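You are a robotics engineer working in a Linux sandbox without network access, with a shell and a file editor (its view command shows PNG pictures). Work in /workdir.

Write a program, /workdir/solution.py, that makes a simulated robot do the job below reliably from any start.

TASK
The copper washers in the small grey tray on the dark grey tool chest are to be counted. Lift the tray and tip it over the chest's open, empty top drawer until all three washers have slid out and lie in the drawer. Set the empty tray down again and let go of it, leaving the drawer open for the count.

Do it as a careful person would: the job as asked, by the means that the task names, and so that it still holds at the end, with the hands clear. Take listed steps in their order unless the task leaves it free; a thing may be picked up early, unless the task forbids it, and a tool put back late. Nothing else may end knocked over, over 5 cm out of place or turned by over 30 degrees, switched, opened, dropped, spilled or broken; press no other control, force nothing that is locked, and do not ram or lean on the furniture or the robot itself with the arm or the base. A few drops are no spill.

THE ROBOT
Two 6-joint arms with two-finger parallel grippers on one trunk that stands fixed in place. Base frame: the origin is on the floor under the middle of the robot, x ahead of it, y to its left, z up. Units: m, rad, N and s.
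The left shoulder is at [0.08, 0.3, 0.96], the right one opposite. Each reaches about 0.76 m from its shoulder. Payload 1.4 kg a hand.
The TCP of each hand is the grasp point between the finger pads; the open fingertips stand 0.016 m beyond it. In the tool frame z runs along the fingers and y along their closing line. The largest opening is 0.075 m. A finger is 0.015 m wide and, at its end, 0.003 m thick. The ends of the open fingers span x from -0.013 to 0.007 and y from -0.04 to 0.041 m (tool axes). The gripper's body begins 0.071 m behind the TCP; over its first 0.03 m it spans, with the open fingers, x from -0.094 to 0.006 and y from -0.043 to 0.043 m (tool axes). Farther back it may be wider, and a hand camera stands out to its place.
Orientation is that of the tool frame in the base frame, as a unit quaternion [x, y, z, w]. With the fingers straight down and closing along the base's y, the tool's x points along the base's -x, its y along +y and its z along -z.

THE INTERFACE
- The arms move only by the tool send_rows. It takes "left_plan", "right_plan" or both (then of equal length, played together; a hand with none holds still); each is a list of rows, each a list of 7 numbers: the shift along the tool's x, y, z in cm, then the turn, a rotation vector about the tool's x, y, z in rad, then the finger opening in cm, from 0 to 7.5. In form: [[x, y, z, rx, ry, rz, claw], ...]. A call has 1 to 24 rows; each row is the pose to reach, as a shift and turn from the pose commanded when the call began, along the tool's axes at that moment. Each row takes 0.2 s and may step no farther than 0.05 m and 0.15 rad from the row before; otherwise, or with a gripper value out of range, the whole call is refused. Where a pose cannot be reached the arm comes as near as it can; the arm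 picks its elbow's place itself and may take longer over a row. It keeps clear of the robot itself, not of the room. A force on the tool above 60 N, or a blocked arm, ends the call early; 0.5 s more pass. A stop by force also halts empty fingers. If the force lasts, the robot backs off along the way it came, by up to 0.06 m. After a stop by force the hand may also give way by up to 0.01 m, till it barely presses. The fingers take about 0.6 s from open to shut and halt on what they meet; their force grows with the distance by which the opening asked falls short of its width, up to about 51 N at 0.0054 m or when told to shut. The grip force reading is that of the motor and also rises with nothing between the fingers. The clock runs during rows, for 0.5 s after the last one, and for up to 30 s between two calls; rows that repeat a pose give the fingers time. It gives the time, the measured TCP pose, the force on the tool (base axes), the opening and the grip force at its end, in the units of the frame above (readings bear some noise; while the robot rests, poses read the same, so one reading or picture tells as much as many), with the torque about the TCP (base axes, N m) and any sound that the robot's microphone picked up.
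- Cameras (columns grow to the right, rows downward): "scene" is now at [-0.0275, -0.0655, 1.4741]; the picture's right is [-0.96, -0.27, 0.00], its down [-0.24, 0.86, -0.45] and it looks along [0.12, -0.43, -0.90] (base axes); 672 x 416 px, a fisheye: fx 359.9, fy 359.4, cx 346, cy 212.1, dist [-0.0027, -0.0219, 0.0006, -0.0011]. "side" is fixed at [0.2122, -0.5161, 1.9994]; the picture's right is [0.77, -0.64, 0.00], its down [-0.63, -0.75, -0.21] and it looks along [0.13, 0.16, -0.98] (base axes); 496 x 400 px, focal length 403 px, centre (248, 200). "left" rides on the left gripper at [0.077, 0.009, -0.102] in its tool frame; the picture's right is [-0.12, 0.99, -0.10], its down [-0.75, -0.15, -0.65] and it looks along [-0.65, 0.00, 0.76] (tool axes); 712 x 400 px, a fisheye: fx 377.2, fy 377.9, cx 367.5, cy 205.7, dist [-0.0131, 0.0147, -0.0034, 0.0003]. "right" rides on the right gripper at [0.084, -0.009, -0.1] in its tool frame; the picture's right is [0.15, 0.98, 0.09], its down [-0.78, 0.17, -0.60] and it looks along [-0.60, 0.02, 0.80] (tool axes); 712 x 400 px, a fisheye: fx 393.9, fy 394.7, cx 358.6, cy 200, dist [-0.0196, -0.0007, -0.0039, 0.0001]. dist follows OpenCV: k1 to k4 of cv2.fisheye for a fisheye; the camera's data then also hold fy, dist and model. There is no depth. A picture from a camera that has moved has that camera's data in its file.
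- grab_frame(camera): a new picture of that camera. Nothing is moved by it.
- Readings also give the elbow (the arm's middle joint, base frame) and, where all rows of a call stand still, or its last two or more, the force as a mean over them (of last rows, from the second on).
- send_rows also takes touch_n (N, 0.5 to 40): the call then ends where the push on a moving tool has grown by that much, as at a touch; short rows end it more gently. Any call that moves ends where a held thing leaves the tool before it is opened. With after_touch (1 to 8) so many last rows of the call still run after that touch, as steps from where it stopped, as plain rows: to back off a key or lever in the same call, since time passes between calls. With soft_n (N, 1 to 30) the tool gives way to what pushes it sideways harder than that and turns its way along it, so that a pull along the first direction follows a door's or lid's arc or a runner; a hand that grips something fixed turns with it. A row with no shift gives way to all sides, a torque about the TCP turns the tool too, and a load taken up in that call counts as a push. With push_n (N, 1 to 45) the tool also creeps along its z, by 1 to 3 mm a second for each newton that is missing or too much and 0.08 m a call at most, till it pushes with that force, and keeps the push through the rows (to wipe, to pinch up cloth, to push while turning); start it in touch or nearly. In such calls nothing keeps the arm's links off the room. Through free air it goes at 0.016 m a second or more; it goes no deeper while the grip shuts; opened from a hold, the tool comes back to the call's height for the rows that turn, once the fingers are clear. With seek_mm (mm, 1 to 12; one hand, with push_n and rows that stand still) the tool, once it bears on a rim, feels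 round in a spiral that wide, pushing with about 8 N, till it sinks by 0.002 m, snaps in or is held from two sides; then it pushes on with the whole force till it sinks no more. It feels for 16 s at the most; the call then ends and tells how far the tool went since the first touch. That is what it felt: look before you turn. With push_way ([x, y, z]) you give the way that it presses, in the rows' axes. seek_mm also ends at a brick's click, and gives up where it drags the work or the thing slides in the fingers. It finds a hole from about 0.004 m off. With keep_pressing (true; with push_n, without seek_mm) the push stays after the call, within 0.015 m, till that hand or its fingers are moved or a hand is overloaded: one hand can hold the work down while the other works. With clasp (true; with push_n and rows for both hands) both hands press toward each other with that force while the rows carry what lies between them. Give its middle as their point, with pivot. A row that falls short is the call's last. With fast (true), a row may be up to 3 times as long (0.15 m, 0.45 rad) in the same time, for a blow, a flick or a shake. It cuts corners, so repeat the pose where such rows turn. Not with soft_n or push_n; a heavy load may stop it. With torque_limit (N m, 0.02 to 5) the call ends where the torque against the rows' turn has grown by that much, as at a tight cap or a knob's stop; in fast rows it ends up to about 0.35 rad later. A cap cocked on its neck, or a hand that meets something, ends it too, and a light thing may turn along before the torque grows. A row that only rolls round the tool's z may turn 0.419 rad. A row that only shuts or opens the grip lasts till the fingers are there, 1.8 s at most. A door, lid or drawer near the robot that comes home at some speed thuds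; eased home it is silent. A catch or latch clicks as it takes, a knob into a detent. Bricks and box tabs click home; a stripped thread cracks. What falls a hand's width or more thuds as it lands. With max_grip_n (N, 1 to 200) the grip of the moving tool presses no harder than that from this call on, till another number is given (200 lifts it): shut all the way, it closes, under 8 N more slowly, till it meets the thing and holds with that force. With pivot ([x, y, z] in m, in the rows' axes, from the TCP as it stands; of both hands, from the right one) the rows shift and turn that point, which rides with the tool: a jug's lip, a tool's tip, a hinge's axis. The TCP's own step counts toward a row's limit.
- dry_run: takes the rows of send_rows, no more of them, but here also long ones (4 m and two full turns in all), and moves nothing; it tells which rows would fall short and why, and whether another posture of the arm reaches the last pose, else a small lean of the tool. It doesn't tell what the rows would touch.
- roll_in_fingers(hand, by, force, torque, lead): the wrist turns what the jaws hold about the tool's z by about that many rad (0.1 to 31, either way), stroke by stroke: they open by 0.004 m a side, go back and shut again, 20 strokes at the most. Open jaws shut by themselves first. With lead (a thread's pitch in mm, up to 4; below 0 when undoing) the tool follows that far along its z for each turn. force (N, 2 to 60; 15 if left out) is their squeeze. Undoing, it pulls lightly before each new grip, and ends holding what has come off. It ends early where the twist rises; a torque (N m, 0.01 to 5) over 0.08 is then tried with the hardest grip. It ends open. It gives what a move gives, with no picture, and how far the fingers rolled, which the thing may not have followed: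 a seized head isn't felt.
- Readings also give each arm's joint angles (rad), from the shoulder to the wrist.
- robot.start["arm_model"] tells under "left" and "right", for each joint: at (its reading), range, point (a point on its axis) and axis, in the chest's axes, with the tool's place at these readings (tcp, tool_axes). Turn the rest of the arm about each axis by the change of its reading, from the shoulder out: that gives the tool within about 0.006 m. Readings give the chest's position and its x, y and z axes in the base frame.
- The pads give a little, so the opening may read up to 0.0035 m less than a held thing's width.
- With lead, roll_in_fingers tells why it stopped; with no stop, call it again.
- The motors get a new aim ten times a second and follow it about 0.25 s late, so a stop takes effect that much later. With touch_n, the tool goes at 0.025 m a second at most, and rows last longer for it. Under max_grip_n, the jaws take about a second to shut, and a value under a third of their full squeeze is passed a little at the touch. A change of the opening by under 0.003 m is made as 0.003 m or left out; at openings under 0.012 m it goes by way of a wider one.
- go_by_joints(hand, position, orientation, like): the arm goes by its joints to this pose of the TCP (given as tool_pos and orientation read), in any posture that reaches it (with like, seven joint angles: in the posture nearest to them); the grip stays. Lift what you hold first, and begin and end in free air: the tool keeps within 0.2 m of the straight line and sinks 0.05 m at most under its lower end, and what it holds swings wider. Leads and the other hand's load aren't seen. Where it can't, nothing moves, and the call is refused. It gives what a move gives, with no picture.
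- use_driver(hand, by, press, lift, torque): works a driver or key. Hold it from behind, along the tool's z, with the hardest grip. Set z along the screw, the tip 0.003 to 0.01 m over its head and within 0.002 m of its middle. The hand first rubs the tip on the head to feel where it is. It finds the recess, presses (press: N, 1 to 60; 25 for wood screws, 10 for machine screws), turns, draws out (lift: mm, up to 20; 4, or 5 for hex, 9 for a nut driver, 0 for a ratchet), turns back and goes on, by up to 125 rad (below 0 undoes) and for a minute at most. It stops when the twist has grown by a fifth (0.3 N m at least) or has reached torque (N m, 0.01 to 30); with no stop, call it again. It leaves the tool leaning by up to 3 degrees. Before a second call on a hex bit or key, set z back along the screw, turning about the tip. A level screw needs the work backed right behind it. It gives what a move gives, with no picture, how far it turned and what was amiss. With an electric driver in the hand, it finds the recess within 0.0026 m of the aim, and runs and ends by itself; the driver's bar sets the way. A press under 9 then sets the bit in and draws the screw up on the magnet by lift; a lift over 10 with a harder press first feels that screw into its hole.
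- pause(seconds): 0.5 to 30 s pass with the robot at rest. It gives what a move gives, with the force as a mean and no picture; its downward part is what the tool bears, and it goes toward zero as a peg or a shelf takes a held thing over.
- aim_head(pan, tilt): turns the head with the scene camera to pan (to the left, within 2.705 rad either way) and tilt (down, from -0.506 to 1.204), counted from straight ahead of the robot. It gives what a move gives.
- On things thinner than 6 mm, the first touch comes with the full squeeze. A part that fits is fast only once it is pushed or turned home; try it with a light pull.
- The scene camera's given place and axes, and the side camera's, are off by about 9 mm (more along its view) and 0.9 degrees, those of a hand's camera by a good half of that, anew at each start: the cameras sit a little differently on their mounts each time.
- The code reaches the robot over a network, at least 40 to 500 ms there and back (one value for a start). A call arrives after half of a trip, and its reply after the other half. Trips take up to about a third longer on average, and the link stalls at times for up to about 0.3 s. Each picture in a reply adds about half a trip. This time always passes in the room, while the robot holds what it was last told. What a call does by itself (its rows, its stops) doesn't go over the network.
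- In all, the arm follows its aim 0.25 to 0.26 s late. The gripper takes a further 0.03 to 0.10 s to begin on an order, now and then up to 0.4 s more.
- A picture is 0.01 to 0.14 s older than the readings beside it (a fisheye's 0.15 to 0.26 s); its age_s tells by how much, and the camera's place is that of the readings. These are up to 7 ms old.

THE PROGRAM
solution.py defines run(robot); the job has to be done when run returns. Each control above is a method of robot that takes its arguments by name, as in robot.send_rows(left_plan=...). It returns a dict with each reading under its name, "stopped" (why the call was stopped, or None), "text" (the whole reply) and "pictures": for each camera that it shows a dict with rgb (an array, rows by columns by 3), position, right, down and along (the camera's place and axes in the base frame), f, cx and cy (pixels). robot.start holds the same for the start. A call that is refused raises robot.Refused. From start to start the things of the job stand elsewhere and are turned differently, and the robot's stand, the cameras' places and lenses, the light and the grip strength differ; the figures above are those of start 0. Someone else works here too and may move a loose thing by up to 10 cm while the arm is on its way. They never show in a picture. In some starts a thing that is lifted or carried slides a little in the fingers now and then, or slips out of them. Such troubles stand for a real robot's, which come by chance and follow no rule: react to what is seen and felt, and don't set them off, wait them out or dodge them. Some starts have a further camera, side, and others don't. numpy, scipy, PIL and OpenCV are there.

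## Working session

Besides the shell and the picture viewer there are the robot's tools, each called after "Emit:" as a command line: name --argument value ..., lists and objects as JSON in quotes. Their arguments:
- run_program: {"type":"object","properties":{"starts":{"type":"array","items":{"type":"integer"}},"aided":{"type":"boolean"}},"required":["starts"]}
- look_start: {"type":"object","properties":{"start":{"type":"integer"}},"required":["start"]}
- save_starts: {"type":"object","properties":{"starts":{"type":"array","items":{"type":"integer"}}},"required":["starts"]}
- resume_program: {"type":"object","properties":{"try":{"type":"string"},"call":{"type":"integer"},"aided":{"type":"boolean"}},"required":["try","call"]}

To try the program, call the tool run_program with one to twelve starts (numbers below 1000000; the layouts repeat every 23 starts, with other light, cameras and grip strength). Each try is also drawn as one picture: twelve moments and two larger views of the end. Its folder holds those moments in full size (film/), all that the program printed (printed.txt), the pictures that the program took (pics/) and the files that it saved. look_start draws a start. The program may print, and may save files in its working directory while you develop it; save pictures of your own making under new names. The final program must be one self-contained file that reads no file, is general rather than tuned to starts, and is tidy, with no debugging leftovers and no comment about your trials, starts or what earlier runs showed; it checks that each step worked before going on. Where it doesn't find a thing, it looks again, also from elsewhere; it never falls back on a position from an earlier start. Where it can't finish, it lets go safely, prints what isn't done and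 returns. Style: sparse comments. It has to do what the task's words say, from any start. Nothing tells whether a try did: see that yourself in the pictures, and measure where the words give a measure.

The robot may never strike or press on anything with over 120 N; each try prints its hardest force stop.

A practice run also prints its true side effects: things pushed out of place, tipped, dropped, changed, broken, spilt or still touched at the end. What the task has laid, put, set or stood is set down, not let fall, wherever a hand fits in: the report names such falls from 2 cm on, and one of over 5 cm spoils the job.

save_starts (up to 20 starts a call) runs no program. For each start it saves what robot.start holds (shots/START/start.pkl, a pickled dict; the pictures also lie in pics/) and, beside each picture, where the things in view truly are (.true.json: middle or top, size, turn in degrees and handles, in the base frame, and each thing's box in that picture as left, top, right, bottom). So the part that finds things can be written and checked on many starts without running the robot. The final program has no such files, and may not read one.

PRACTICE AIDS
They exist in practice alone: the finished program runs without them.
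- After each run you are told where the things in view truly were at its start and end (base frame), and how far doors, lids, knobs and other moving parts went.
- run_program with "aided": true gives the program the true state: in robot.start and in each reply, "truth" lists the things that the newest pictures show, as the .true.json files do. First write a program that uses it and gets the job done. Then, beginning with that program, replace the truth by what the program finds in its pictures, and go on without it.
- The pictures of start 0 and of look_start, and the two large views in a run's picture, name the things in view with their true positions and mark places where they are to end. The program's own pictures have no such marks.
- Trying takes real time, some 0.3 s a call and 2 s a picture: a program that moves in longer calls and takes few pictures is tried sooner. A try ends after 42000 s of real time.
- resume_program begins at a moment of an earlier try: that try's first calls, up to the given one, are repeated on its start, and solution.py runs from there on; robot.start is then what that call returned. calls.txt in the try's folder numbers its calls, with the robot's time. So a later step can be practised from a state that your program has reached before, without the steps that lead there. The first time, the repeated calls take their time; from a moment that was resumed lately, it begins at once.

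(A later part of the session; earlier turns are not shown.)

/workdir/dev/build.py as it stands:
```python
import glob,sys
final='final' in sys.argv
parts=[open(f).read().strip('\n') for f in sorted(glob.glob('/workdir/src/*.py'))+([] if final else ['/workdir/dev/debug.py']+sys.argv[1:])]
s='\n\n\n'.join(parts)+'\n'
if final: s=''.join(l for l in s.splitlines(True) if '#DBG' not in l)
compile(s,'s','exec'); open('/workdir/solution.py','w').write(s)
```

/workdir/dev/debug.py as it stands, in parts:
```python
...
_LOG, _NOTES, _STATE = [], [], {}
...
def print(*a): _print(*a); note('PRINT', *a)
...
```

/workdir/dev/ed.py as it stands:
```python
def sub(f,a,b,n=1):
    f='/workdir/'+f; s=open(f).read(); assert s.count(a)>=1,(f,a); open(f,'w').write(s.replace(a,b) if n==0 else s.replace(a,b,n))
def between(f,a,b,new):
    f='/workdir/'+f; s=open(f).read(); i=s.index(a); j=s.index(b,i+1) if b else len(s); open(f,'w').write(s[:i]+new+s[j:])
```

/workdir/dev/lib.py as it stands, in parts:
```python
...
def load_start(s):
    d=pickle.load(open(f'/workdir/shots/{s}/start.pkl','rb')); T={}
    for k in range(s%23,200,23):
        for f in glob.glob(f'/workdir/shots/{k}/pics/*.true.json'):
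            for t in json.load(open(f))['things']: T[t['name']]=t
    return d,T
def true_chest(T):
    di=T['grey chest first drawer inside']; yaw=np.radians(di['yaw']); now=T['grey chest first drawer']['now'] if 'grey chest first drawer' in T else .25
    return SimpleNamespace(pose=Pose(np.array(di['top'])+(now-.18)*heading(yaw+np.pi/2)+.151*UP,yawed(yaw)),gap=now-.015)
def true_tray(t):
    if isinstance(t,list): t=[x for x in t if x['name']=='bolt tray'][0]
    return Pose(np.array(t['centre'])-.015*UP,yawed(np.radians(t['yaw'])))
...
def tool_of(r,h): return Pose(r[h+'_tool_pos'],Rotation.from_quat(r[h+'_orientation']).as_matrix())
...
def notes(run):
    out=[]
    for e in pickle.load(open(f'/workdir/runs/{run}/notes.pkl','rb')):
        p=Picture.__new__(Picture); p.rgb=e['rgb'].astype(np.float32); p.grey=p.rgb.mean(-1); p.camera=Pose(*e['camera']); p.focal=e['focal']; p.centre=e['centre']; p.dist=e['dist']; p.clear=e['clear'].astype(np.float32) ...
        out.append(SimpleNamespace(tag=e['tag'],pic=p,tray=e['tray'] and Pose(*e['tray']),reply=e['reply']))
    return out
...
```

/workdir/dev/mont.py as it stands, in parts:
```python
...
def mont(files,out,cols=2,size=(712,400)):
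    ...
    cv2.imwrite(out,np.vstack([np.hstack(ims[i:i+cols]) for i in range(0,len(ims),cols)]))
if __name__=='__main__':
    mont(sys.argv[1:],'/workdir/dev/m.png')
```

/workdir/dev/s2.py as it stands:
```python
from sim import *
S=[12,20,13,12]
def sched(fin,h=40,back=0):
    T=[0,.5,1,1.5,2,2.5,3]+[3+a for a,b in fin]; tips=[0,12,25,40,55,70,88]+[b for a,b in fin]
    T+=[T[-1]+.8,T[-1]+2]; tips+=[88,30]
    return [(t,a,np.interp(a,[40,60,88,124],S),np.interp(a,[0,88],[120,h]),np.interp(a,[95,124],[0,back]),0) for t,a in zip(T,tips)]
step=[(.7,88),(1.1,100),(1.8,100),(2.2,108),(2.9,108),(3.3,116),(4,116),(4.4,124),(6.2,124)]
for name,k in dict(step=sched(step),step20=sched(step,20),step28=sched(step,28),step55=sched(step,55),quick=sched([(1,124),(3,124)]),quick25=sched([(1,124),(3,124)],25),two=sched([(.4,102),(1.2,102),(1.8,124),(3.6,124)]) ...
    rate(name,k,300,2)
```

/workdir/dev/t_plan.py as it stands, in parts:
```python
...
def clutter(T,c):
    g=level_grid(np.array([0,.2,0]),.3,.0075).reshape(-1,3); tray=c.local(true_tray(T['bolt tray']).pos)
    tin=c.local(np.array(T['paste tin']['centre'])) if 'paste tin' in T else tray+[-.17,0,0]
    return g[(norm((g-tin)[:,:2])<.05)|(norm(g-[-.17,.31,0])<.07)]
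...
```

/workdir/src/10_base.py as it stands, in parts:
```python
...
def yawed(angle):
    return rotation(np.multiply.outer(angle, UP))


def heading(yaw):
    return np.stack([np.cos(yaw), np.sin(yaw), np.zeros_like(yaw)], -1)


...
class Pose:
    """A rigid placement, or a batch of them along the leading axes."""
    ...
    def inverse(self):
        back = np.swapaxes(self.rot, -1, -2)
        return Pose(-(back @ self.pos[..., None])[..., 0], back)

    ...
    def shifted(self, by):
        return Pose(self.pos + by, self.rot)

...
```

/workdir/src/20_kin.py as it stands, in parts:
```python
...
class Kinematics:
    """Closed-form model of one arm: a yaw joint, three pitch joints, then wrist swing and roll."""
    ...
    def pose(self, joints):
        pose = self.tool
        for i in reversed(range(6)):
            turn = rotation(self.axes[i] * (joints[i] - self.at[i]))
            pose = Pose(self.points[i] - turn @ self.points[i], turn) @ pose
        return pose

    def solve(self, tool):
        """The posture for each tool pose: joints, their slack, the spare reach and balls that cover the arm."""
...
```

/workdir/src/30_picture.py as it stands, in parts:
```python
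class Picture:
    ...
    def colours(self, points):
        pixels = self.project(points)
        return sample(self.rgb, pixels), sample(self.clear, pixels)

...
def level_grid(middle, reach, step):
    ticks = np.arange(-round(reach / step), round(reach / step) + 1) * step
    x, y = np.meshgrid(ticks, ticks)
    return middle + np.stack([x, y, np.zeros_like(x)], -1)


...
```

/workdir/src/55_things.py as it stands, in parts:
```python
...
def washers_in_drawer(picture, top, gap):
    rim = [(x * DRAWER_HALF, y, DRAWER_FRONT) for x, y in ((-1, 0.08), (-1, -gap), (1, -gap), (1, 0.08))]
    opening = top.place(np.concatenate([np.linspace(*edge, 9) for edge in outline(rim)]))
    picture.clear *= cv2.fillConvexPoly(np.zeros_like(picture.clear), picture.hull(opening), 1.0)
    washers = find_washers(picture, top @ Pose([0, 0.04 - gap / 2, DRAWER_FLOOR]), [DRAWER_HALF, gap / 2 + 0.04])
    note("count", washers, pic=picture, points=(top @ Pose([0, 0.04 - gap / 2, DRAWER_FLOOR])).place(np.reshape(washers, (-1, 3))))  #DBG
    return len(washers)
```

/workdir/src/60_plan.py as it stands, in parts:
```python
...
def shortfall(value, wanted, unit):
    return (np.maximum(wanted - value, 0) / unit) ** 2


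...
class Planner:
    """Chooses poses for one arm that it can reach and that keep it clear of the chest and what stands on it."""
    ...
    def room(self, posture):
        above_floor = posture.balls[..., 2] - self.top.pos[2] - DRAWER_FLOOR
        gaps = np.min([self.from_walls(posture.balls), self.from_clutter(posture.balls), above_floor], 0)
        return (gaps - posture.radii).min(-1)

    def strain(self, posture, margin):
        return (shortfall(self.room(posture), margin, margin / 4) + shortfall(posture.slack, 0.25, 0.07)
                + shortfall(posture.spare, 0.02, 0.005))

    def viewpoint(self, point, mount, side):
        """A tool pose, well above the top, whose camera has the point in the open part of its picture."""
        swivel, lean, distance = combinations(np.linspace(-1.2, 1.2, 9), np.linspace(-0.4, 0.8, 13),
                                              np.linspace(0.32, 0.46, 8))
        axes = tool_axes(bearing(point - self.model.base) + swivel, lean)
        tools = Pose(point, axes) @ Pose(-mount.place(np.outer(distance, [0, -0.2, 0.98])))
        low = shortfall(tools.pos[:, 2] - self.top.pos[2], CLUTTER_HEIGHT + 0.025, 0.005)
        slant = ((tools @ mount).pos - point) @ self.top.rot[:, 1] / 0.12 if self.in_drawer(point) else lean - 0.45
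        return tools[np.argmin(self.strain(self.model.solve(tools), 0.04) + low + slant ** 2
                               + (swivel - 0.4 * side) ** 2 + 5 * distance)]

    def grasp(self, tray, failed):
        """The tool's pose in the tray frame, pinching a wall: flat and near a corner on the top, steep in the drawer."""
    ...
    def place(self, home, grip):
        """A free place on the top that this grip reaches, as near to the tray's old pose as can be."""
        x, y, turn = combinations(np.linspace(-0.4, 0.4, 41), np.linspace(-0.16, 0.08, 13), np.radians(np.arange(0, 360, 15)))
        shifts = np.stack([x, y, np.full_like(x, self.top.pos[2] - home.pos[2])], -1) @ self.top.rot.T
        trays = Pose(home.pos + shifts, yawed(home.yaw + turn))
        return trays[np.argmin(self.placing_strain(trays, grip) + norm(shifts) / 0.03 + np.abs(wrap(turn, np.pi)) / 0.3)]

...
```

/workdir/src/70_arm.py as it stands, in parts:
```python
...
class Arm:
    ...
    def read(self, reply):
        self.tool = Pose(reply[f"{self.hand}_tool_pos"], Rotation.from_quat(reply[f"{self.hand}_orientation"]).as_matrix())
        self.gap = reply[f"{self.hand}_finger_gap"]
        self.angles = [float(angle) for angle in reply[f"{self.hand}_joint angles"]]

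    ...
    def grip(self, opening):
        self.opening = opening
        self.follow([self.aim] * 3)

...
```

View /workdir/runs/018_start103/film.png

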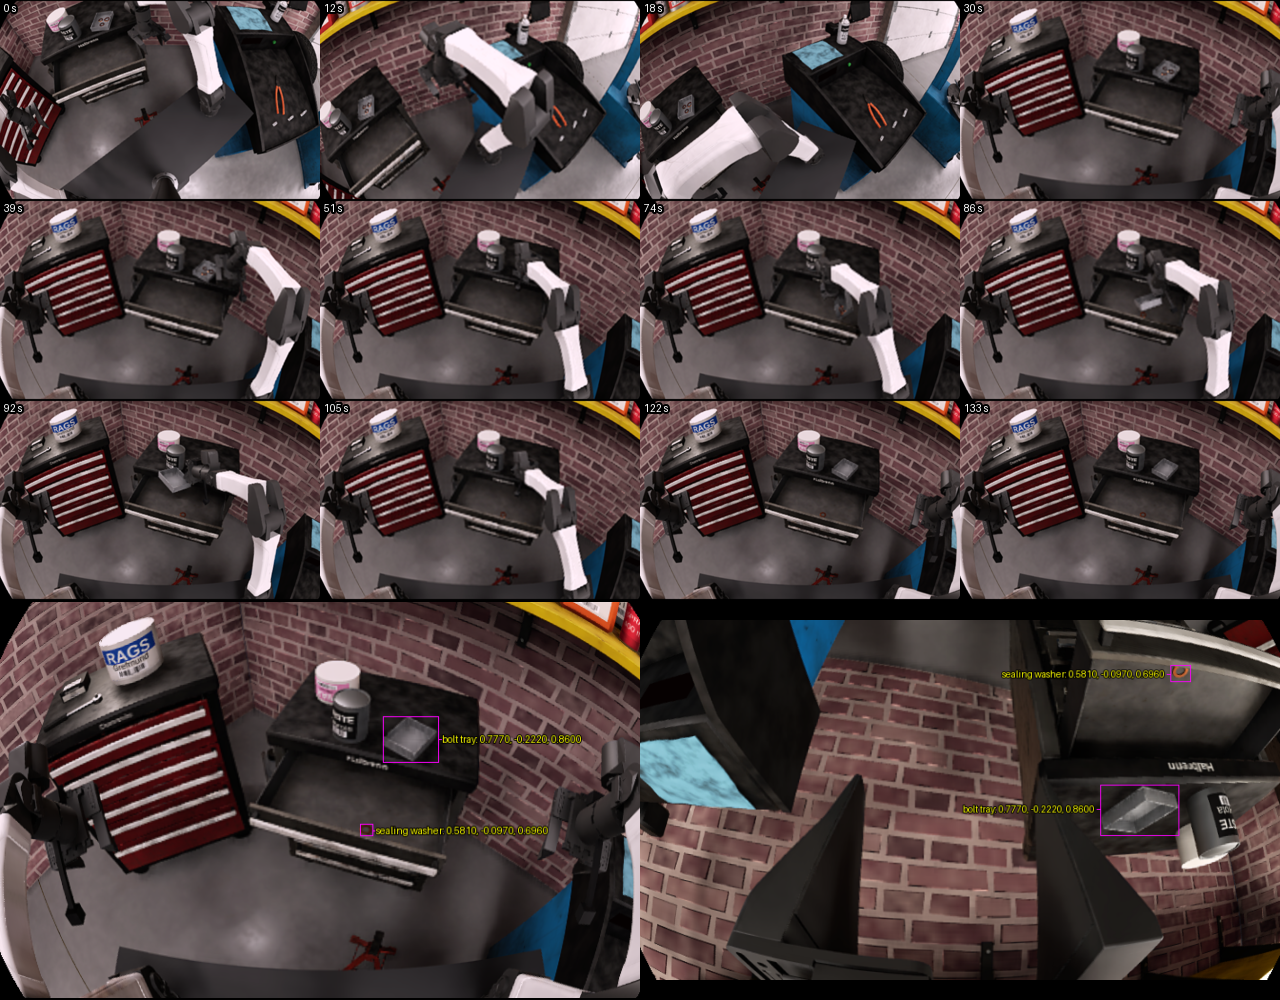

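```bash
cd /workdir/dev && cat > t_view.py <<'E'
from t_plan import *
for s in range(23):
    d,T=load_start(s); c=true_chest(T); tray=true_tray(T['bolt tray'])
    Ps=[Planner(Kinematics(d,h),c.pose,c.gap,clutter(T,c.pose)) for h in('left','right')]
    G=[P.grasp(tray,[]) for P in Ps]; i=np.argmin([g.cost for g in G]); P,g=Ps[i],G[i]; k=P.model; h=('left','right')[i]
    mount=tool_of(d,h).inverse()@Picture(d['pictures'][h]).camera; out=[]
    for p in [(x,-c.gap/2,DRAWER_FLOOR) for x in(-.08,.08,.18)]+[(x,.1,0) for x in(-.1,.18)]:
        p=c.pose.place([p])[0]; v=P.viewpoint(p,mount,0); post=k.solve(v)
        out.append('%4.1f s%.2f r%.2f y%+.2f'%(P.strain(post,.04),post.slack,post.spare,((v@mount).pos-p)@c.pose.rot[:,1]))
    print(s,h[0],' | '.join(out))
E
python t_view.py; cat s2.txt
```

```text
0 r  0.1 s0.22 r0.13 y-0.10 |  0.8 s0.19 r0.15 y-0.12 |  0.9 s0.18 r0.13 y-0.12 |  0.0 s0.36 r0.03 y-0.22 |  0.0 s0.48 r0.07 y-0.24
1 l  0.8 s0.19 r0.14 y-0.15 |  0.2 s0.22 r0.14 y-0.11 |  0.4 s0.20 r0.10 y-0.06 |  0.0 s0.47 r0.06 y-0.24 |  0.0 s0.29 r0.02 y-0.23
2 r  3.5 s0.12 r0.08 y-0.20 |  2.4 s0.14 r0.10 y-0.21 |  3.5 s0.12 r0.08 y-0.20 |  0.0 s0.59 r0.06 y-0.30 |  0.0 s0.60 r0.07 y-0.32
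3 l  1.3 s0.17 r0.11 y-0.06 |  2.4 s0.14 r0.04 y-0.04 |  5.3 s0.13 r0.01 y-0.13 |  0.0 s0.32 r0.05 y-0.16 |  0.0 s0.69 r0.05 y-0.18
4 r  1.8 s0.16 r0.08 y-0.17 |  1.2 s0.17 r0.09 y-0.21 |  2.5 s0.14 r0.08 y-0.19 |  0.0 s0.35 r0.03 y-0.30 |  0.0 s0.31 r0.02 y-0.30
5 r  0.1 s0.22 r0.08 y-0.21 |  0.1 s0.23 r0.08 y-0.22 |  1.3 s0.17 r0.05 y-0.19 |  0.0 s0.42 r0.02 y-0.30 |  0.0 s0.72 r0.05 y-0.32
6 r  0.6 s0.20 r0.12 y-0.07 |  0.6 s0.20 r0.15 y-0.16 |  0.6 s0.20 r0.16 y-0.18 |  0.0 s0.55 r0.05 y-0.25 |  0.0 s0.38 r0.04 y-0.23
7 l  0.1 s0.23 r0.14 y-0.11 |  1.0 s0.18 r0.16 y-0.13 |  1.0 s0.18 r0.14 y-0.10 |  0.0 s0.39 r0.05 y-0.24 |  0.0 s0.28 r0.05 y-0.21
8 l  1.5 s0.17 r0.20 y+0.08 |  0.0 s0.26 r0.13 y+0.02 |  2.0 s0.15 r0.06 y-0.04 |  0.0 s0.41 r0.16 y-0.14 |  0.0 s0.39 r0.04 y-0.09
9 l  0.3 s0.21 r0.14 y-0.12 |  0.0 s0.23 r0.12 y-0.06 |  0.0 s0.28 r0.11 y-0.08 |  0.0 s0.41 r0.06 y-0.22 |  0.0 s0.48 r0.04 y-0.20
10 r  0.1 s0.23 r0.09 y-0.18 |  0.3 s0.21 r0.09 y-0.19 |  0.1 s0.23 r0.10 y-0.18 |  0.0 s0.40 r0.02 y-0.29 |  0.0 s0.46 r0.03 y-0.29
11 r 41.5 s-0.10 r-0.00 y-0.20 |  5.0 s0.09 r0.03 y-0.20 |  0.7 s0.19 r0.07 y-0.18 |  0.0 s0.81 r0.05 y-0.34 |  0.0 s0.41 r0.02 y-0.30
12 l  0.6 s0.19 r0.14 y-0.14 |  0.0 s0.27 r0.15 y-0.11 |  0.0 s0.27 r0.11 y-0.06 |  0.0 s0.35 r0.04 y-0.23 |  0.0 s0.46 r0.03 y-0.22
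13 r  0.4 s0.21 r0.07 y-0.22 |  0.1 s0.23 r0.08 y-0.22 |  0.2 s0.22 r0.09 y-0.21 |  0.0 s0.70 r0.06 y-0.32 |  0.0 s0.43 r0.02 y-0.30
14 l  1.7 s0.16 r0.14 y-0.11 |  1.9 s0.15 r0.12 y-0.13 |  2.5 s0.14 r0.11 y-0.15 |  0.0 s0.46 r0.06 y-0.26 |  0.0 s0.34 r0.03 y-0.23
15 r  1.2 s0.17 r0.11 y-0.16 |  0.9 s0.19 r0.12 y-0.14 |  1.8 s0.16 r0.10 y-0.10 |  0.0 s0.36 r0.03 y-0.25 |  0.0 s0.61 r0.06 y-0.29
16 r  0.3 s0.21 r0.12 y-0.11 |  1.1 s0.18 r0.12 y-0.14 |  0.2 s0.22 r0.13 y-0.15 |  0.0 s0.55 r0.05 y-0.25 |  0.0 s0.59 r0.06 y-0.26
17 r  1.4 s0.17 r0.07 y-0.16 |  0.8 s0.19 r0.09 y-0.16 |  0.6 s0.20 r0.09 y-0.18 |  0.0 s0.62 r0.04 y-0.30 |  0.0 s0.38 r0.02 y-0.30
18 l  0.0 s0.24 r0.11 y-0.05 |  0.1 s0.23 r0.04 y-0.04 |  2.9 s0.22 r0.01 y-0.04 |  0.0 s0.47 r0.06 y-0.15 |  0.0 s0.79 r0.04 y-0.16
19 r  0.5 s0.20 r0.08 y-0.19 |  0.2 s0.22 r0.09 y-0.21 |  1.0 s0.18 r0.07 y-0.19 |  0.0 s0.67 r0.05 y-0.30 |  0.0 s0.63 r0.03 y-0.30
20 l  2.5 s0.14 r0.12 y-0.12 |  0.9 s0.18 r0.14 y-0.13 |  1.1 s0.18 r0.11 y-0.08 |  0.0 s0.48 r0.09 y-0.23 |  0.0 s0.38 r0.04 y-0.19
21 r  0.2 s0.22 r0.13 y-0.11 |  0.5 s0.20 r0.16 y-0.15 |  0.4 s0.21 r0.14 y-0.09 |  0.0 s0.35 r0.03 y-0.22 |  0.0 s0.30 r0.02 y-0.23
22 r  6.0 s0.08 r0.06 y-0.22 |  6.0 s0.08 r0.06 y-0.19 |  0.1 s0.23 r0.08 y-0.18 |  0.0 s0.49 r0.03 y-0.31 |  0.0 s0.42 r0.02 y-0.32
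step edge 0.02  far 0.01  med 33  left 0.00
step20 edge 0.01  far 0.01  med 32  left 0.01
step28 edge 0.01  far 0.00  med 33  left 0.00
```

```bash
cd /workdir/dev && python - <<'E'
from ed import *
sub('src/60_plan.py','np.linspace(0.32, 0.46, 8))','np.linspace(0.32, 0.62, 16))')
sub('src/60_plan.py','''        return (shortfall(self.room(posture), margin, margin / 4) + shortfall(posture.slack, 0.25, 0.07)
                + shortfall(posture.spare, 0.02, 0.005))''','''        return (shortfall(self.room(posture), margin, margin / 4) + shortfall(posture.spare, 0.02, 0.005)
                + shortfall(posture.slack, 0.25, 0.07) + shortfall(posture.slack, 0.15, 0.03))''')
E
python t_view.py | cut -c1-84; cat mont.py; cat > t_count.py <<'E'
from lib import *
import re
def cases(pats):
    for pat in pats:
      for f in sorted(glob.glob(f'/workdir/runs/{pat}*/notes.txt')):
        run=f.split('/')[-2]; L=open(f).read().split('\n')
        num=lambda l:[float(x) for x in re.findall(r'-?\d+\.?\d*(?:e[-+]?\d+)?',l.split(None,3)[3])]
        ch=num([l for l in L if ' chest ' in l and 'PRINT' not in l][-1]); top=Pose(ch[2:5],yawed(np.radians(ch[5])))
        t=[l for l in L if ' top ' in l and 'PRINT' not in l]
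        if not t: continue
        t=num(t[-1]); err=np.array(t[4:7] if t[0]>.33 else t[1:4])
        for i,e in enumerate([e for e in notes(run) if e.tag=='count']):
            yield run,i,e.pic,(top if i==0 else top.shifted(-err)),ch[6]
if __name__=='__main__':
    ims=[]
    for run,i,pic,top,gap in cases(sys.argv[1:]):
        got=[]
        def note(tag,w,**k): got[:]=w
        import lib; lib.note=note
        washers_in_drawer(pic,top,gap)
        fl=top@Pose([0,.04-gap/2,DRAWER_FLOOR]); g=level_grid(.003*UP,.24,.002); rgb,cl=pic.colours(fl.place(g))
        im=(255*(np.clip(rgb[...,::-1]*(.6+.4*cl[...,None]),0,255)/255)**.7).astype(np.uint8).copy()
        for w in got: cv2.circle(im,(int(120+w[0]/.002),int(120+w[1]/.002)),13,(0,255,0),1)
        im=im[25:215].copy(); cv2.putText(im,run[1:4]+run[9:]+'.%d'%i,(2,186),0,.4,(0,255,255)); ims.append(im)
    ims+=[0*ims[0]]*(-len(ims)%6)
    cv2.imwrite('m.png',np.vstack([np.hstack(ims[i:i+6]) for i in range(0,len(ims),6)])); print(len(ims))
E
python t_count.py 016 017 018
```

```text
0 r  0.1 s0.22 r0.13 y-0.10 |  0.8 s0.19 r0.15 y-0.12 |  0.9 s0.18 r0.13 y-0.12 |  0
1 l  0.8 s0.19 r0.14 y-0.15 |  0.2 s0.22 r0.14 y-0.11 |  0.1 s0.22 r0.15 y-0.10 |  0
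2 r  0.0 s0.26 r0.12 y-0.18 |  0.2 s0.22 r0.12 y-0.23 |  0.4 s0.21 r0.11 y-0.19 |  0
3 l  0.0 s0.26 r0.13 y+0.01 |  0.0 s0.30 r0.09 y-0.06 |  0.0 s0.39 r0.08 y-0.06 |  0
4 r  0.5 s0.20 r0.11 y-0.21 |  0.9 s0.19 r0.10 y-0.22 |  0.0 s0.26 r0.12 y-0.20 |  0
5 r  0.1 s0.22 r0.08 y-0.21 |  0.1 s0.23 r0.08 y-0.22 |  0.0 s0.26 r0.07 y-0.17 |  0
6 r  0.0 s0.24 r0.14 y-0.09 |  0.6 s0.20 r0.15 y-0.16 |  0.6 s0.20 r0.16 y-0.18 |  0
7 l  0.1 s0.23 r0.14 y-0.11 |  1.0 s0.18 r0.16 y-0.13 |  1.0 s0.18 r0.14 y-0.10 |  0
8 l  1.5 s0.17 r0.20 y+0.08 |  0.0 s0.28 r0.16 y+0.02 |  0.0 s0.29 r0.10 y+0.03 |  0
9 l  0.3 s0.21 r0.14 y-0.12 |  0.0 s0.23 r0.12 y-0.06 |  0.0 s0.26 r0.11 y-0.02 |  0
10 r  0.0 s0.28 r0.10 y-0.15 |  0.3 s0.21 r0.09 y-0.19 |  0.1 s0.23 r0.10 y-0.18 |  
11 r  0.0 s0.26 r0.05 y-0.17 |  0.4 s0.21 r0.07 y-0.13 |  0.5 s0.20 r0.08 y-0.15 |  
12 l  0.6 s0.19 r0.14 y-0.14 |  0.0 s0.27 r0.15 y-0.11 |  0.0 s0.24 r0.13 y-0.08 |  
13 r  0.0 s0.26 r0.09 y-0.16 |  0.5 s0.20 r0.08 y-0.22 |  0.4 s0.20 r0.10 y-0.25 |  
14 l  1.7 s0.16 r0.14 y-0.11 |  0.8 s0.19 r0.13 y-0.10 |  0.2 s0.22 r0.12 y-0.06 |  
15 r  0.2 s0.22 r0.12 y-0.14 |  0.9 s0.19 r0.12 y-0.14 |  0.5 s0.20 r0.11 y-0.11 |  
16 r  0.3 s0.21 r0.12 y-0.11 |  1.1 s0.18 r0.12 y-0.14 |  0.2 s0.22 r0.13 y-0.15 |  
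17 r  0.1 s0.23 r0.08 y-0.12 |  0.8 s0.19 r0.09 y-0.16 |  0.6 s0.20 r0.09 y-0.18 |  
18 l  0.0 s0.24 r0.11 y-0.05 |  0.0 s0.34 r0.07 y+0.04 |  0.0 s0.54 r0.08 y-0.05 |  
19 r  0.0 s0.25 r0.09 y-0.18 |  0.2 s0.22 r0.09 y-0.21 |  0.0 s0.26 r0.09 y-0.18 |  
20 l  1.8 s0.16 r0.14 y-0.16 |  0.9 s0.18 r0.14 y-0.13 |  0.0 s0.25 r0.14 y-0.11 |  
21 r  0.2 s0.22 r0.13 y-0.11 |  0.5 s0.20 r0.16 y-0.15 |  0.4 s0.21 r0.14 y-0.09 |  
22 r  0.5 s0.20 r0.08 y-0.19 |  0.4 s0.21 r0.10 y-0.23 |  1.1 s0.18 r0.08 y-0.19 |  
import sys,cv2,numpy as np,os
def mont(files,out,cols=2,size=(712,400)):
    ims=[]
    for f in files:
        im=cv2.imread(f) if isinstance(f,str) else f
        im=cv2.resize(im,size,interpolation=cv2.INTER_AREA if im.shape[1]>size[0] else cv2.INTER_CUBIC)
        if isinstance(f,str): cv2.putText(im,os.path.basename(f),(5,18),0,.55,(0,255,0),1)
        ims.append(im)
    while len(ims)%cols: ims.append(ims[0]*0)
    cv2.imwrite(out,np.vstack([np.hstack(ims[i:i+cols]) for i in range(0,len(ims),cols)]))
if __name__=='__main__':
    mont(sys.argv[1:],'/workdir/dev/m.png')
36
```

View /workdir/dev/m.png

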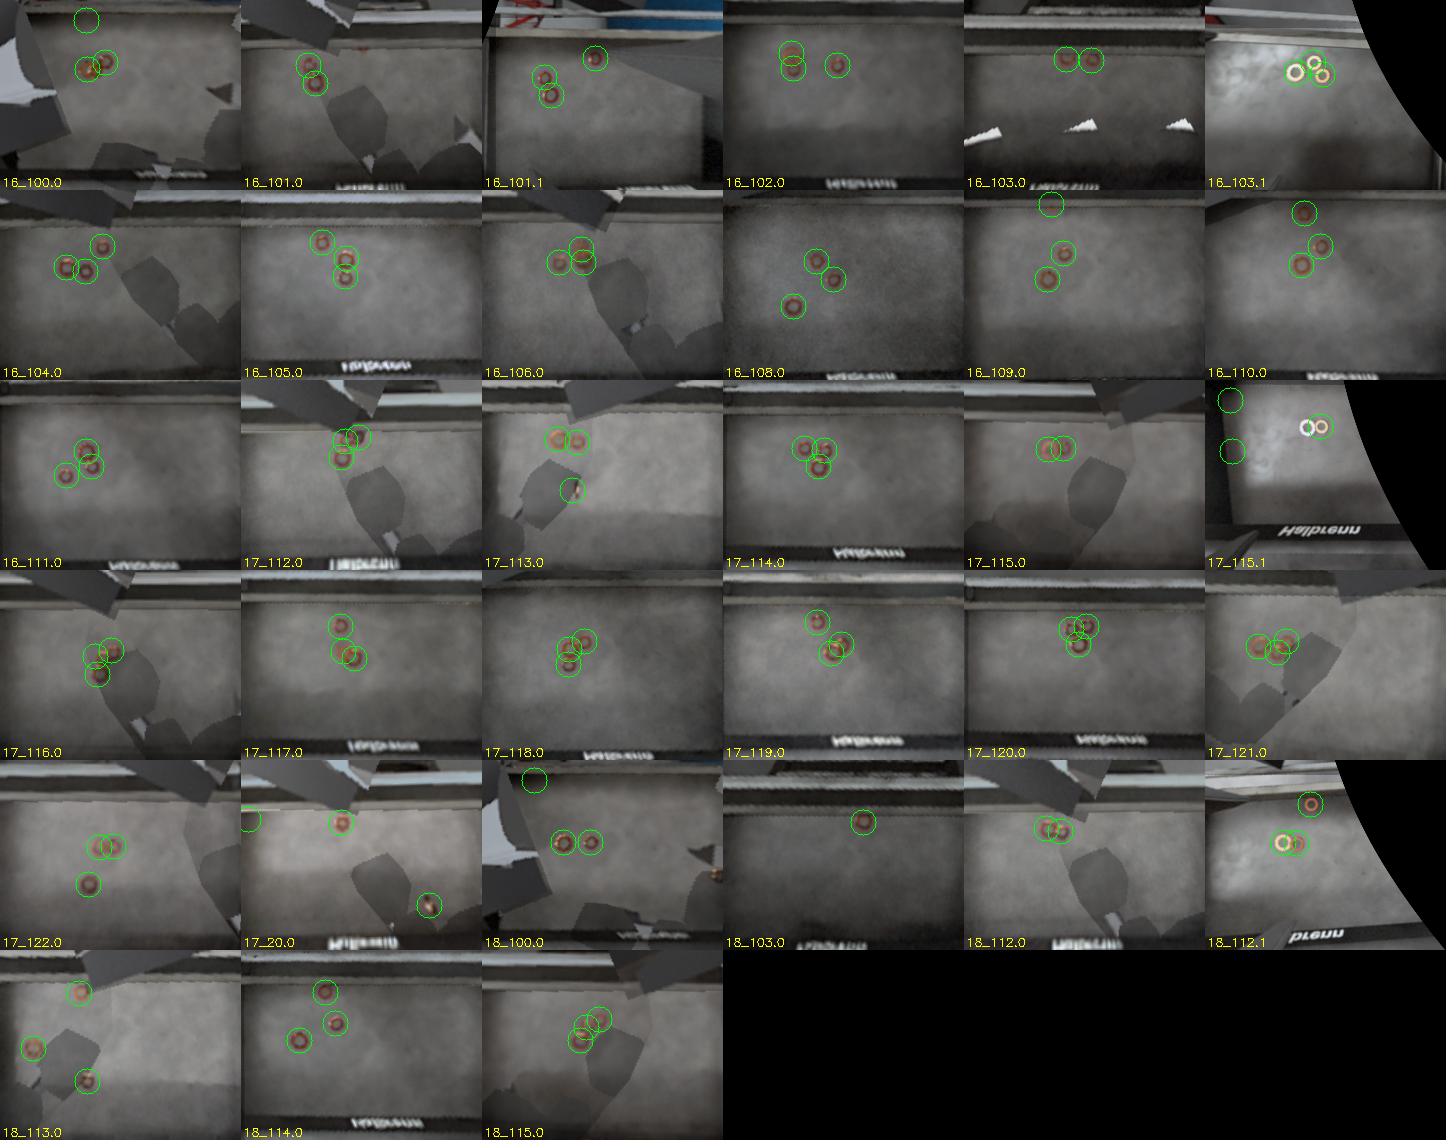

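```bash
cd /workdir/dev && grep "truth washers" ../runs/018_start*/notes.txt | awk -F: '{a[$1]=$2} END{for(k in a) print k,a[k]}'; cat > t_c2.py <<'E'
from t_count import *
import lib
for run,i,pic,top,gap in cases(['016','017','018']):
    got=[]
    lib.note=lambda tag,w,**k: got.extend(w)
    washers_in_drawer(pic,top,gap); fl=top@Pose([0,.04-gap/2,DRAWER_FLOOR]); o=[]
    for w in got:
        a=heading(np.linspace(0,6.28,40)); r=pic.colours(fl.place(w+.012*a)[None])[0][0].mean(0); s=np.median(pic.colours(fl.place(w+.028*a)[None])[0][0],0)
        d=np.log((r+15)/(s+15)); o.append('%3d rg%.2f rb%.2f'%(r[0],d[0]-d[1],d[0]-d[2]))
    print(run[1:4]+run[9:],i,' | '.join(o))
E
python t_c2.py; cat s2.txt
```

```text
../runs/018_start115/notes.txt 47 t72 truth washers [[0.338 -0.544 0.694 180] [0.307 -0.539 0.694 180] [0.358 -0.562 0.696 6]]
../runs/018_start113/notes.txt 47 t75 truth washers [[0.276 -0.693 0.694 0] [0.233 -0.523 0.694 180] [0.355 -0.597 0.694 0]]
../runs/018_start103/notes.txt 54 t92 truth washers [[0.551 -0.061 0.696 180] [0.526 -0.107 0.696 0] [0.581 -0.097 0.696 0]]
../runs/018_start114/notes.txt 52 t97 truth washers [[0.448 -0.025 0.69 180] [0.383 -0.035 0.69 180] [0.444 0.056 0.69 180]]
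../runs/018_start112/notes.txt 48 t76 truth washers [[0.201 0.555 0.701 173] [0.201 0.471 0.699 0] [0.175 0.562 0.699 0]]
../runs/018_start100/notes.txt 41 t61 truth washers [[0.413 0.53 0.916 2] [0.395 0.57 0.916 2] [0.433 0.569 0.917 2]]
16_100 0  75 rg0.48 rb0.92 |  57 rg0.38 rb0.62 |  33 rg0.02 rb0.06
16_101 0  59 rg0.47 rb0.63 |  70 rg0.35 rb0.47
16_101 1  67 rg0.67 rb0.88 |  76 rg0.46 rb0.59 |  61 rg0.38 rb0.48
16_102 0  65 rg0.39 rb0.56 |  68 rg0.40 rb0.64 |  79 rg0.35 rb0.57
16_103 0  61 rg0.33 rb0.49 |  66 rg0.28 rb0.42
16_103 1 215 rg0.16 rb0.48 | 190 rg0.05 rb0.24 | 223 rg0.04 rb0.24
16_104 0  64 rg0.35 rb0.49 |  66 rg0.43 rb0.63 |  47 rg0.36 rb0.48
16_105 0  85 rg0.34 rb0.59 |  91 rg0.34 rb0.62 |  87 rg0.25 rb0.43
16_106 0  75 rg0.25 rb0.42 |  84 rg0.39 rb0.68 |  61 rg0.27 rb0.46
16_108 0  55 rg0.37 rb0.60 |  55 rg0.37 rb0.53 |  57 rg0.35 rb0.57
16_109 0  70 rg0.37 rb0.65 |  76 rg0.32 rb0.55 |  75 rg0.09 rb0.16
16_110 0  84 rg0.42 rb0.75 |  47 rg0.45 rb0.70 |  71 rg0.36 rb0.59
16_111 0  78 rg0.37 rb0.49 |  69 rg0.48 rb0.64 |  82 rg0.34 rb0.45
17_112 0  88 rg0.39 rb0.50 |  96 rg0.18 rb0.24 |  91 rg0.33 rb0.42
17_113 0 103 rg0.29 rb0.50 | 119 rg0.35 rb0.62 | 108 rg0.06 rb0.11
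17_114 0  75 rg0.35 rb0.48 |  72 rg0.48 rb0.68 |  77 rg0.37 rb0.50
17_115 0 118 rg0.35 rb0.51 |  79 rg0.34 rb0.44
17_115 1 200 rg0.11 rb0.30 |  25 rg-0.00 rb0.01 |  34 rg0.02 rb0.02
17_116 0  78 rg0.30 rb0.45 |  76 rg0.26 rb0.39 |  77 rg0.08 rb0.14
17_117 0  81 rg0.38 rb0.56 | 105 rg0.44 rb0.70 |  76 rg0.41 rb0.65
17_118 0  77 rg0.37 rb0.59 |  80 rg0.42 rb0.72 |  75 rg0.37 rb0.54
17_119 0  82 rg0.36 rb0.53 |  90 rg0.34 rb0.58 |  86 rg0.37 rb0.57
17_120 0  60 rg0.41 rb0.63 |  64 rg0.28 rb0.41 |  69 rg0.26 rb0.40
17_121 0  99 rg0.33 rb0.59 |  99 rg0.29 rb0.54 |  89 rg0.28 rb0.48
17_122 0  60 rg0.31 rb0.40 | 106 rg0.30 rb0.44 |  93 rg0.30 rb0.41
17_20 0 119 rg0.40 rb0.61 |  61 rg0.16 rb0.26 |  44 rg0.04 rb0.08
18_100 0  73 rg0.38 rb0.65 |  67 rg0.31 rb0.48 |  17 rg0.06 rb0.10
18_103 0  54 rg0.38 rb0.55
18_112 0  96 rg0.33 rb0.44 |  95 rg0.35 rb0.43
18_112 1 202 rg0.15 rb0.42 | 124 rg0.44 rb0.73 | 150 rg0.45 rb0.76
18_113 0  99 rg0.32 rb0.57 | 121 rg0.29 rb0.52 |  81 rg0.24 rb0.38
18_114 0  68 rg0.51 rb0.71 |  84 rg0.37 rb0.51 |  61 rg0.43 rb0.60
18_115 0  79 rg0.35 rb0.48 |  78 rg0.28 rb0.38 |  85 rg0.25 rb0.34
step edge 0.02  far 0.01  med 33  left 0.00
step20 edge 0.01  far 0.01  med 32  left 0.01
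step28 edge 0.01  far 0.00  med 33  left 0.00
```

```bash
cd /workdir/dev && pgrep -fa s2.py | head -3; python - <<'E'
from t_count import *
ims=[]
for run,i,pic,top,gap in cases(['018_start100','016_start100']):
    ims.append(cv2.resize(bgr(pic)[120:300,200:480],None,fx=2.5,fy=2.5,interpolation=cv2.INTER_CUBIC))
cv2.imwrite('m.png',np.hstack(ims))
E
```

```text
(no output)
```

View /workdir/dev/m.png

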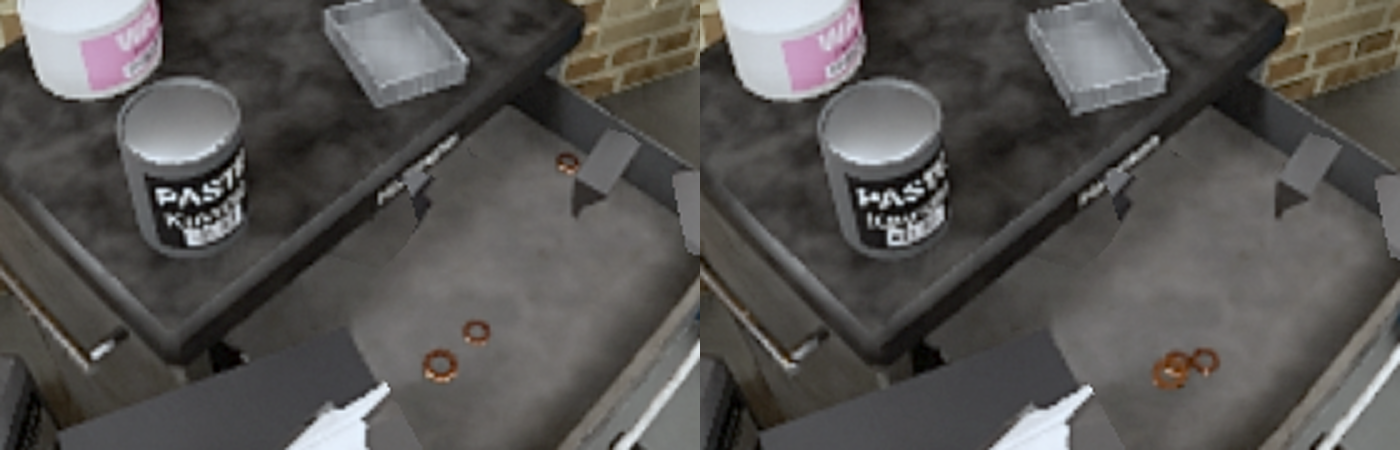

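```bash
cd /workdir/dev && cat > watch.py <<'E'
_swing, _pour = Arm.swing, Job.pour
def _watched(self):
    def swing(arm, *goals):
        _swing(arm, *goals)
        if self.way_back:
            r = self.robot.r.grab_frame(camera=arm.hand); T = r.get('truth') or []
            fl = _STATE.get('floor', 0)
            tray = [t for t in T if t['name'] == 'bolt tray']
            plan = arm.aim @ self.grip.inverse()
            c = np.array(tray[0]['centre']) if tray else plan.pos
            note('tip', round(np.degrees(plan.tilt)), [(t['tilt'], round(1000 * (t['foot_top_z'][0] - fl))) for t in tray],
                 [[*np.round(1000 * (np.array(t['centre']) - [*c[:2], fl])).astype(int), t['tilt']] for t in T if t['name'] == 'sealing washer'], pic=Picture(r['pictures'][arm.hand]))
    Arm.swing = swing
    try: _pour(self)
    finally: Arm.swing = _swing
Job.pour = _watched
E
python build.py watch.py; cat s2.txt
```

```text
step edge 0.02  far 0.01  med 33  left 0.00
step20 edge 0.01  far 0.01  med 32  left 0.01
step28 edge 0.01  far 0.00  med 33  left 0.00
```

Emit:
run_program --starts '[113,100,114]' --aided true

```text
start 113: the program ran to its end; ended at 125 s after 85 calls; force stops 0; side effects: none; picture: runs/019_start113/film.png
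truly, at the start (base frame, m): bolt tray middle [0.235, -0.862, 0.858], turned -93.0 degrees; grey chest first drawer inside top [0.191, -0.635, 0.692], turned -161.0 degrees; sealing washer middle [0.236, -0.842, 0.849], turned -93.0 degrees; sealing washer middle [0.251, -0.883, 0.849], turned -93.0 degrees; sealing washer middle [0.213, -0.881, 0.849], turned -93.0 degrees; grey chest first drawer middle [0.178, -0.596, 0.718], slid to 0.2973 (shut 0.0, open 0.312)
truly, at the end (base frame, m): bolt tray middle [0.239, -0.875, 0.858], turned -94.0 degrees; grey chest first drawer inside top [0.191, -0.635, 0.692], turned -161.0 degrees; sealing washer middle [0.266, -0.612, 0.694], turned -126.0 degrees; sealing washer middle [0.239, -0.589, 0.694], turned -25.0 degrees; sealing washer middle [0.342, -0.585, 0.694], turned 64.0 degrees; grey chest first drawer middle [0.178, -0.596, 0.718], slid to 0.2973 (shut 0.0, open 0.312)
truly, parts that move: grey chest first drawer slides from 0 (shut) to 312 (open) mm: 297.3 at the start, 297.3 to 297.3 on the way, 297.3 at the end; grey chest third drawer slides from 0 (shut) to 312 (open) mm: 0 at the start, 0 to 0 on the way, 0 at the end
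The tray stands empty on the chest; 3 of 3 washers are in sight in the drawer.

start 100: the program ran to its end; ended at 131 s after 87 calls; force stops 0; side effects: none; picture: runs/019_start100/film.png
truly, at the start (base frame, m): bolt tray middle [0.346, 0.708, 0.859], turned 89.0 degrees; grey chest first drawer inside top [0.355, 0.493, 0.693], turned 21.0 degrees; sealing washer middle [0.345, 0.688, 0.849], turned 89.0 degrees; sealing washer middle [0.328, 0.728, 0.849], turned 89.0 degrees; sealing washer middle [0.366, 0.728, 0.849], turned 89.0 degrees; paste tin middle [0.092, 0.602, 0.904], turned 9.0 degrees; wax tub middle [0.068, 0.855, 0.889], turned 44.0 degrees; grey chest first drawer middle [0.37, 0.455, 0.718], slid to 0.2863 (shut 0.0, open 0.312)
truly, at the end (base frame, m): bolt tray middle [0.353, 0.72, 0.859], turned 89.0 degrees; grey chest first drawer inside top [0.355, 0.493, 0.693], turned 21.0 degrees; sealing washer middle [0.314, 0.451, 0.694], turned 85.0 degrees; sealing washer middle [0.349, 0.429, 0.694], turned -88.0 degrees; sealing washer middle [0.269, 0.43, 0.694], turned -97.0 degrees; paste tin middle [0.092, 0.602, 0.904], turned 9.0 degrees; grey chest first drawer middle [0.37, 0.455, 0.718], slid to 0.2863 (shut 0.0, open 0.312)
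truly, parts that move: grey chest first drawer slides from 0 (shut) to 312 (open) mm: 286.3 at the start, 286.3 to 286.3 on the way, 286.3 at the end; grey chest third drawer slides from 0 (shut) to 312 (open) mm: 0 at the start, 0 to 0 on the way, 0 at the end
The tray stands empty on the chest; 3 of 3 washers are in sight in the drawer.

start 114: the program ran to its end; ended at 155 s after 90 calls; force stops 0; side effects: none; picture: runs/019_start114/film.png
truly, at the start (base frame, m): bolt tray middle [0.695, -0.041, 0.855], turned 7.0 degrees; grey chest first drawer inside top [0.525, -0.042, 0.689], turned -61.0 degrees; sealing washer middle [0.675, -0.043, 0.845], turned 7.0 degrees; sealing washer middle [0.713, -0.021, 0.845], turned 7.0 degrees; sealing washer middle [0.717, -0.059, 0.845], turned 7.0 degrees; paste tin middle [0.561, 0.178, 0.9], turned -5.0 degrees; grey chest first drawer middle [0.489, -0.062, 0.715], slid to 0.2367 (shut 0.0, open 0.312); wax tub middle [0.745, 0.296, 0.885], turned -54.0 degrees
truly, at the end (base frame, m): 
truly, parts that move: grey chest first drawer slides from 0 (shut) to 312 (open) mm: 236.7 at the start, 236.7 to 236.7 on the way, 236.7 at the end; red chest first drawer slides from 0 (shut) to 328 (open) mm: 0 at the start, 0 to 0 on the way, 0 at the end; grey chest second drawer slides from 0 (shut) to 312 (open) mm: 45.4 at the start, 45.4 to 45.4 on the way, 45.4 at the end; grey chest third drawer slides from 0 (shut) to 312 (open) mm: 0 at the start, 0 to 0 on the way, 0 at the end
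The tray stands empty on the chest; 3 of 3 washers are in sight in the drawer.
```

```bash
cd /workdir/dev && grep -h " tip " ../runs/019_*/notes.txt | tr -d '[' | sed 's/\]/|/g'; python - <<'E'
from mont import *
import glob
fs=[f for s in(100,113,114) for f in sorted(glob.glob(f'/workdir/runs/019_start{s}/n*_tip.jpg'))[:4]]
mont(fs,'m.png',4,(356,200))
E
cat s2.txt; ps aux | grep s2.py | head -3 | cut -c1-90
```

```text
43 t71 tip 88 86 42|| -6 4 66 86| 15 23 61 86| -28 -17 73 86||
44 t73 tip 100 98 41|| -7 14 68 98| 19 24 63 98| -36 2 76 98||
45 t74 tip 108 105 38|| 1 -12 1 180| 36 -34 1 0| -44 -33 1 0||
46 t76 tip 116 112 35|| -15 -18 1 180| 20 -40 1 0| -60 -39 1 0||
47 t77 tip 124 120 37|| -37 -20 1 180| -2 -42 1 0| -82 -41 1 0||
50 t87 tip 4 1 214|| -98 -99 1 180| -63 -121 1 0| -143 -120 1 0||
38 t61 tip 88 87 45|| -4 -9 72 86| -13 17 66 87| 6 -37 82 87||
39 t63 tip 100 98 45|| -11 -13 75 98| -26 11 69 98| 5 -38 84 98||
40 t64 tip 108 106 46|| 47 6 2 180| 20 29 3 177| 123 33 2 0||
41 t65 tip 116 114 45|| 43 5 2 180| 16 28 2 180| 119 32 2 0||
42 t67 tip 124 122 47|| 59 7 2 180| 32 30 2 180| 135 34 2 0||
45 t76 tip 6 0 209|| 78 78 2 180| 51 101 2 180| 154 105 2 0||
46 t89 tip 88 85 28|| 10 -1 57 85| -14 -14 50 85| 35 13 69 85||
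47 t91 tip 100 97 28|| -9 43 17 96| -39 10 9 174| 9 67 4 171||
48 t93 tip 108 | |
49 t95 tip 116 | |
50 t97 tip 124 | |
53 t106 tip 5 | |
step edge 0.02  far 0.01  med 33  left 0.00
step20 edge 0.01  far 0.01  med 32  left 0.01
step28 edge 0.01  far 0.00  med 33  left 0.00
step55 edge 0.02  far 0.02  med 35  left 0.00
quick edge 0.00  far 0.02  med 32  left 0.00
quick25 edge 0.00  far 0.01  med 33  left 0.00
two edge 0.01  far 0.00  med 32  left 0.00
```

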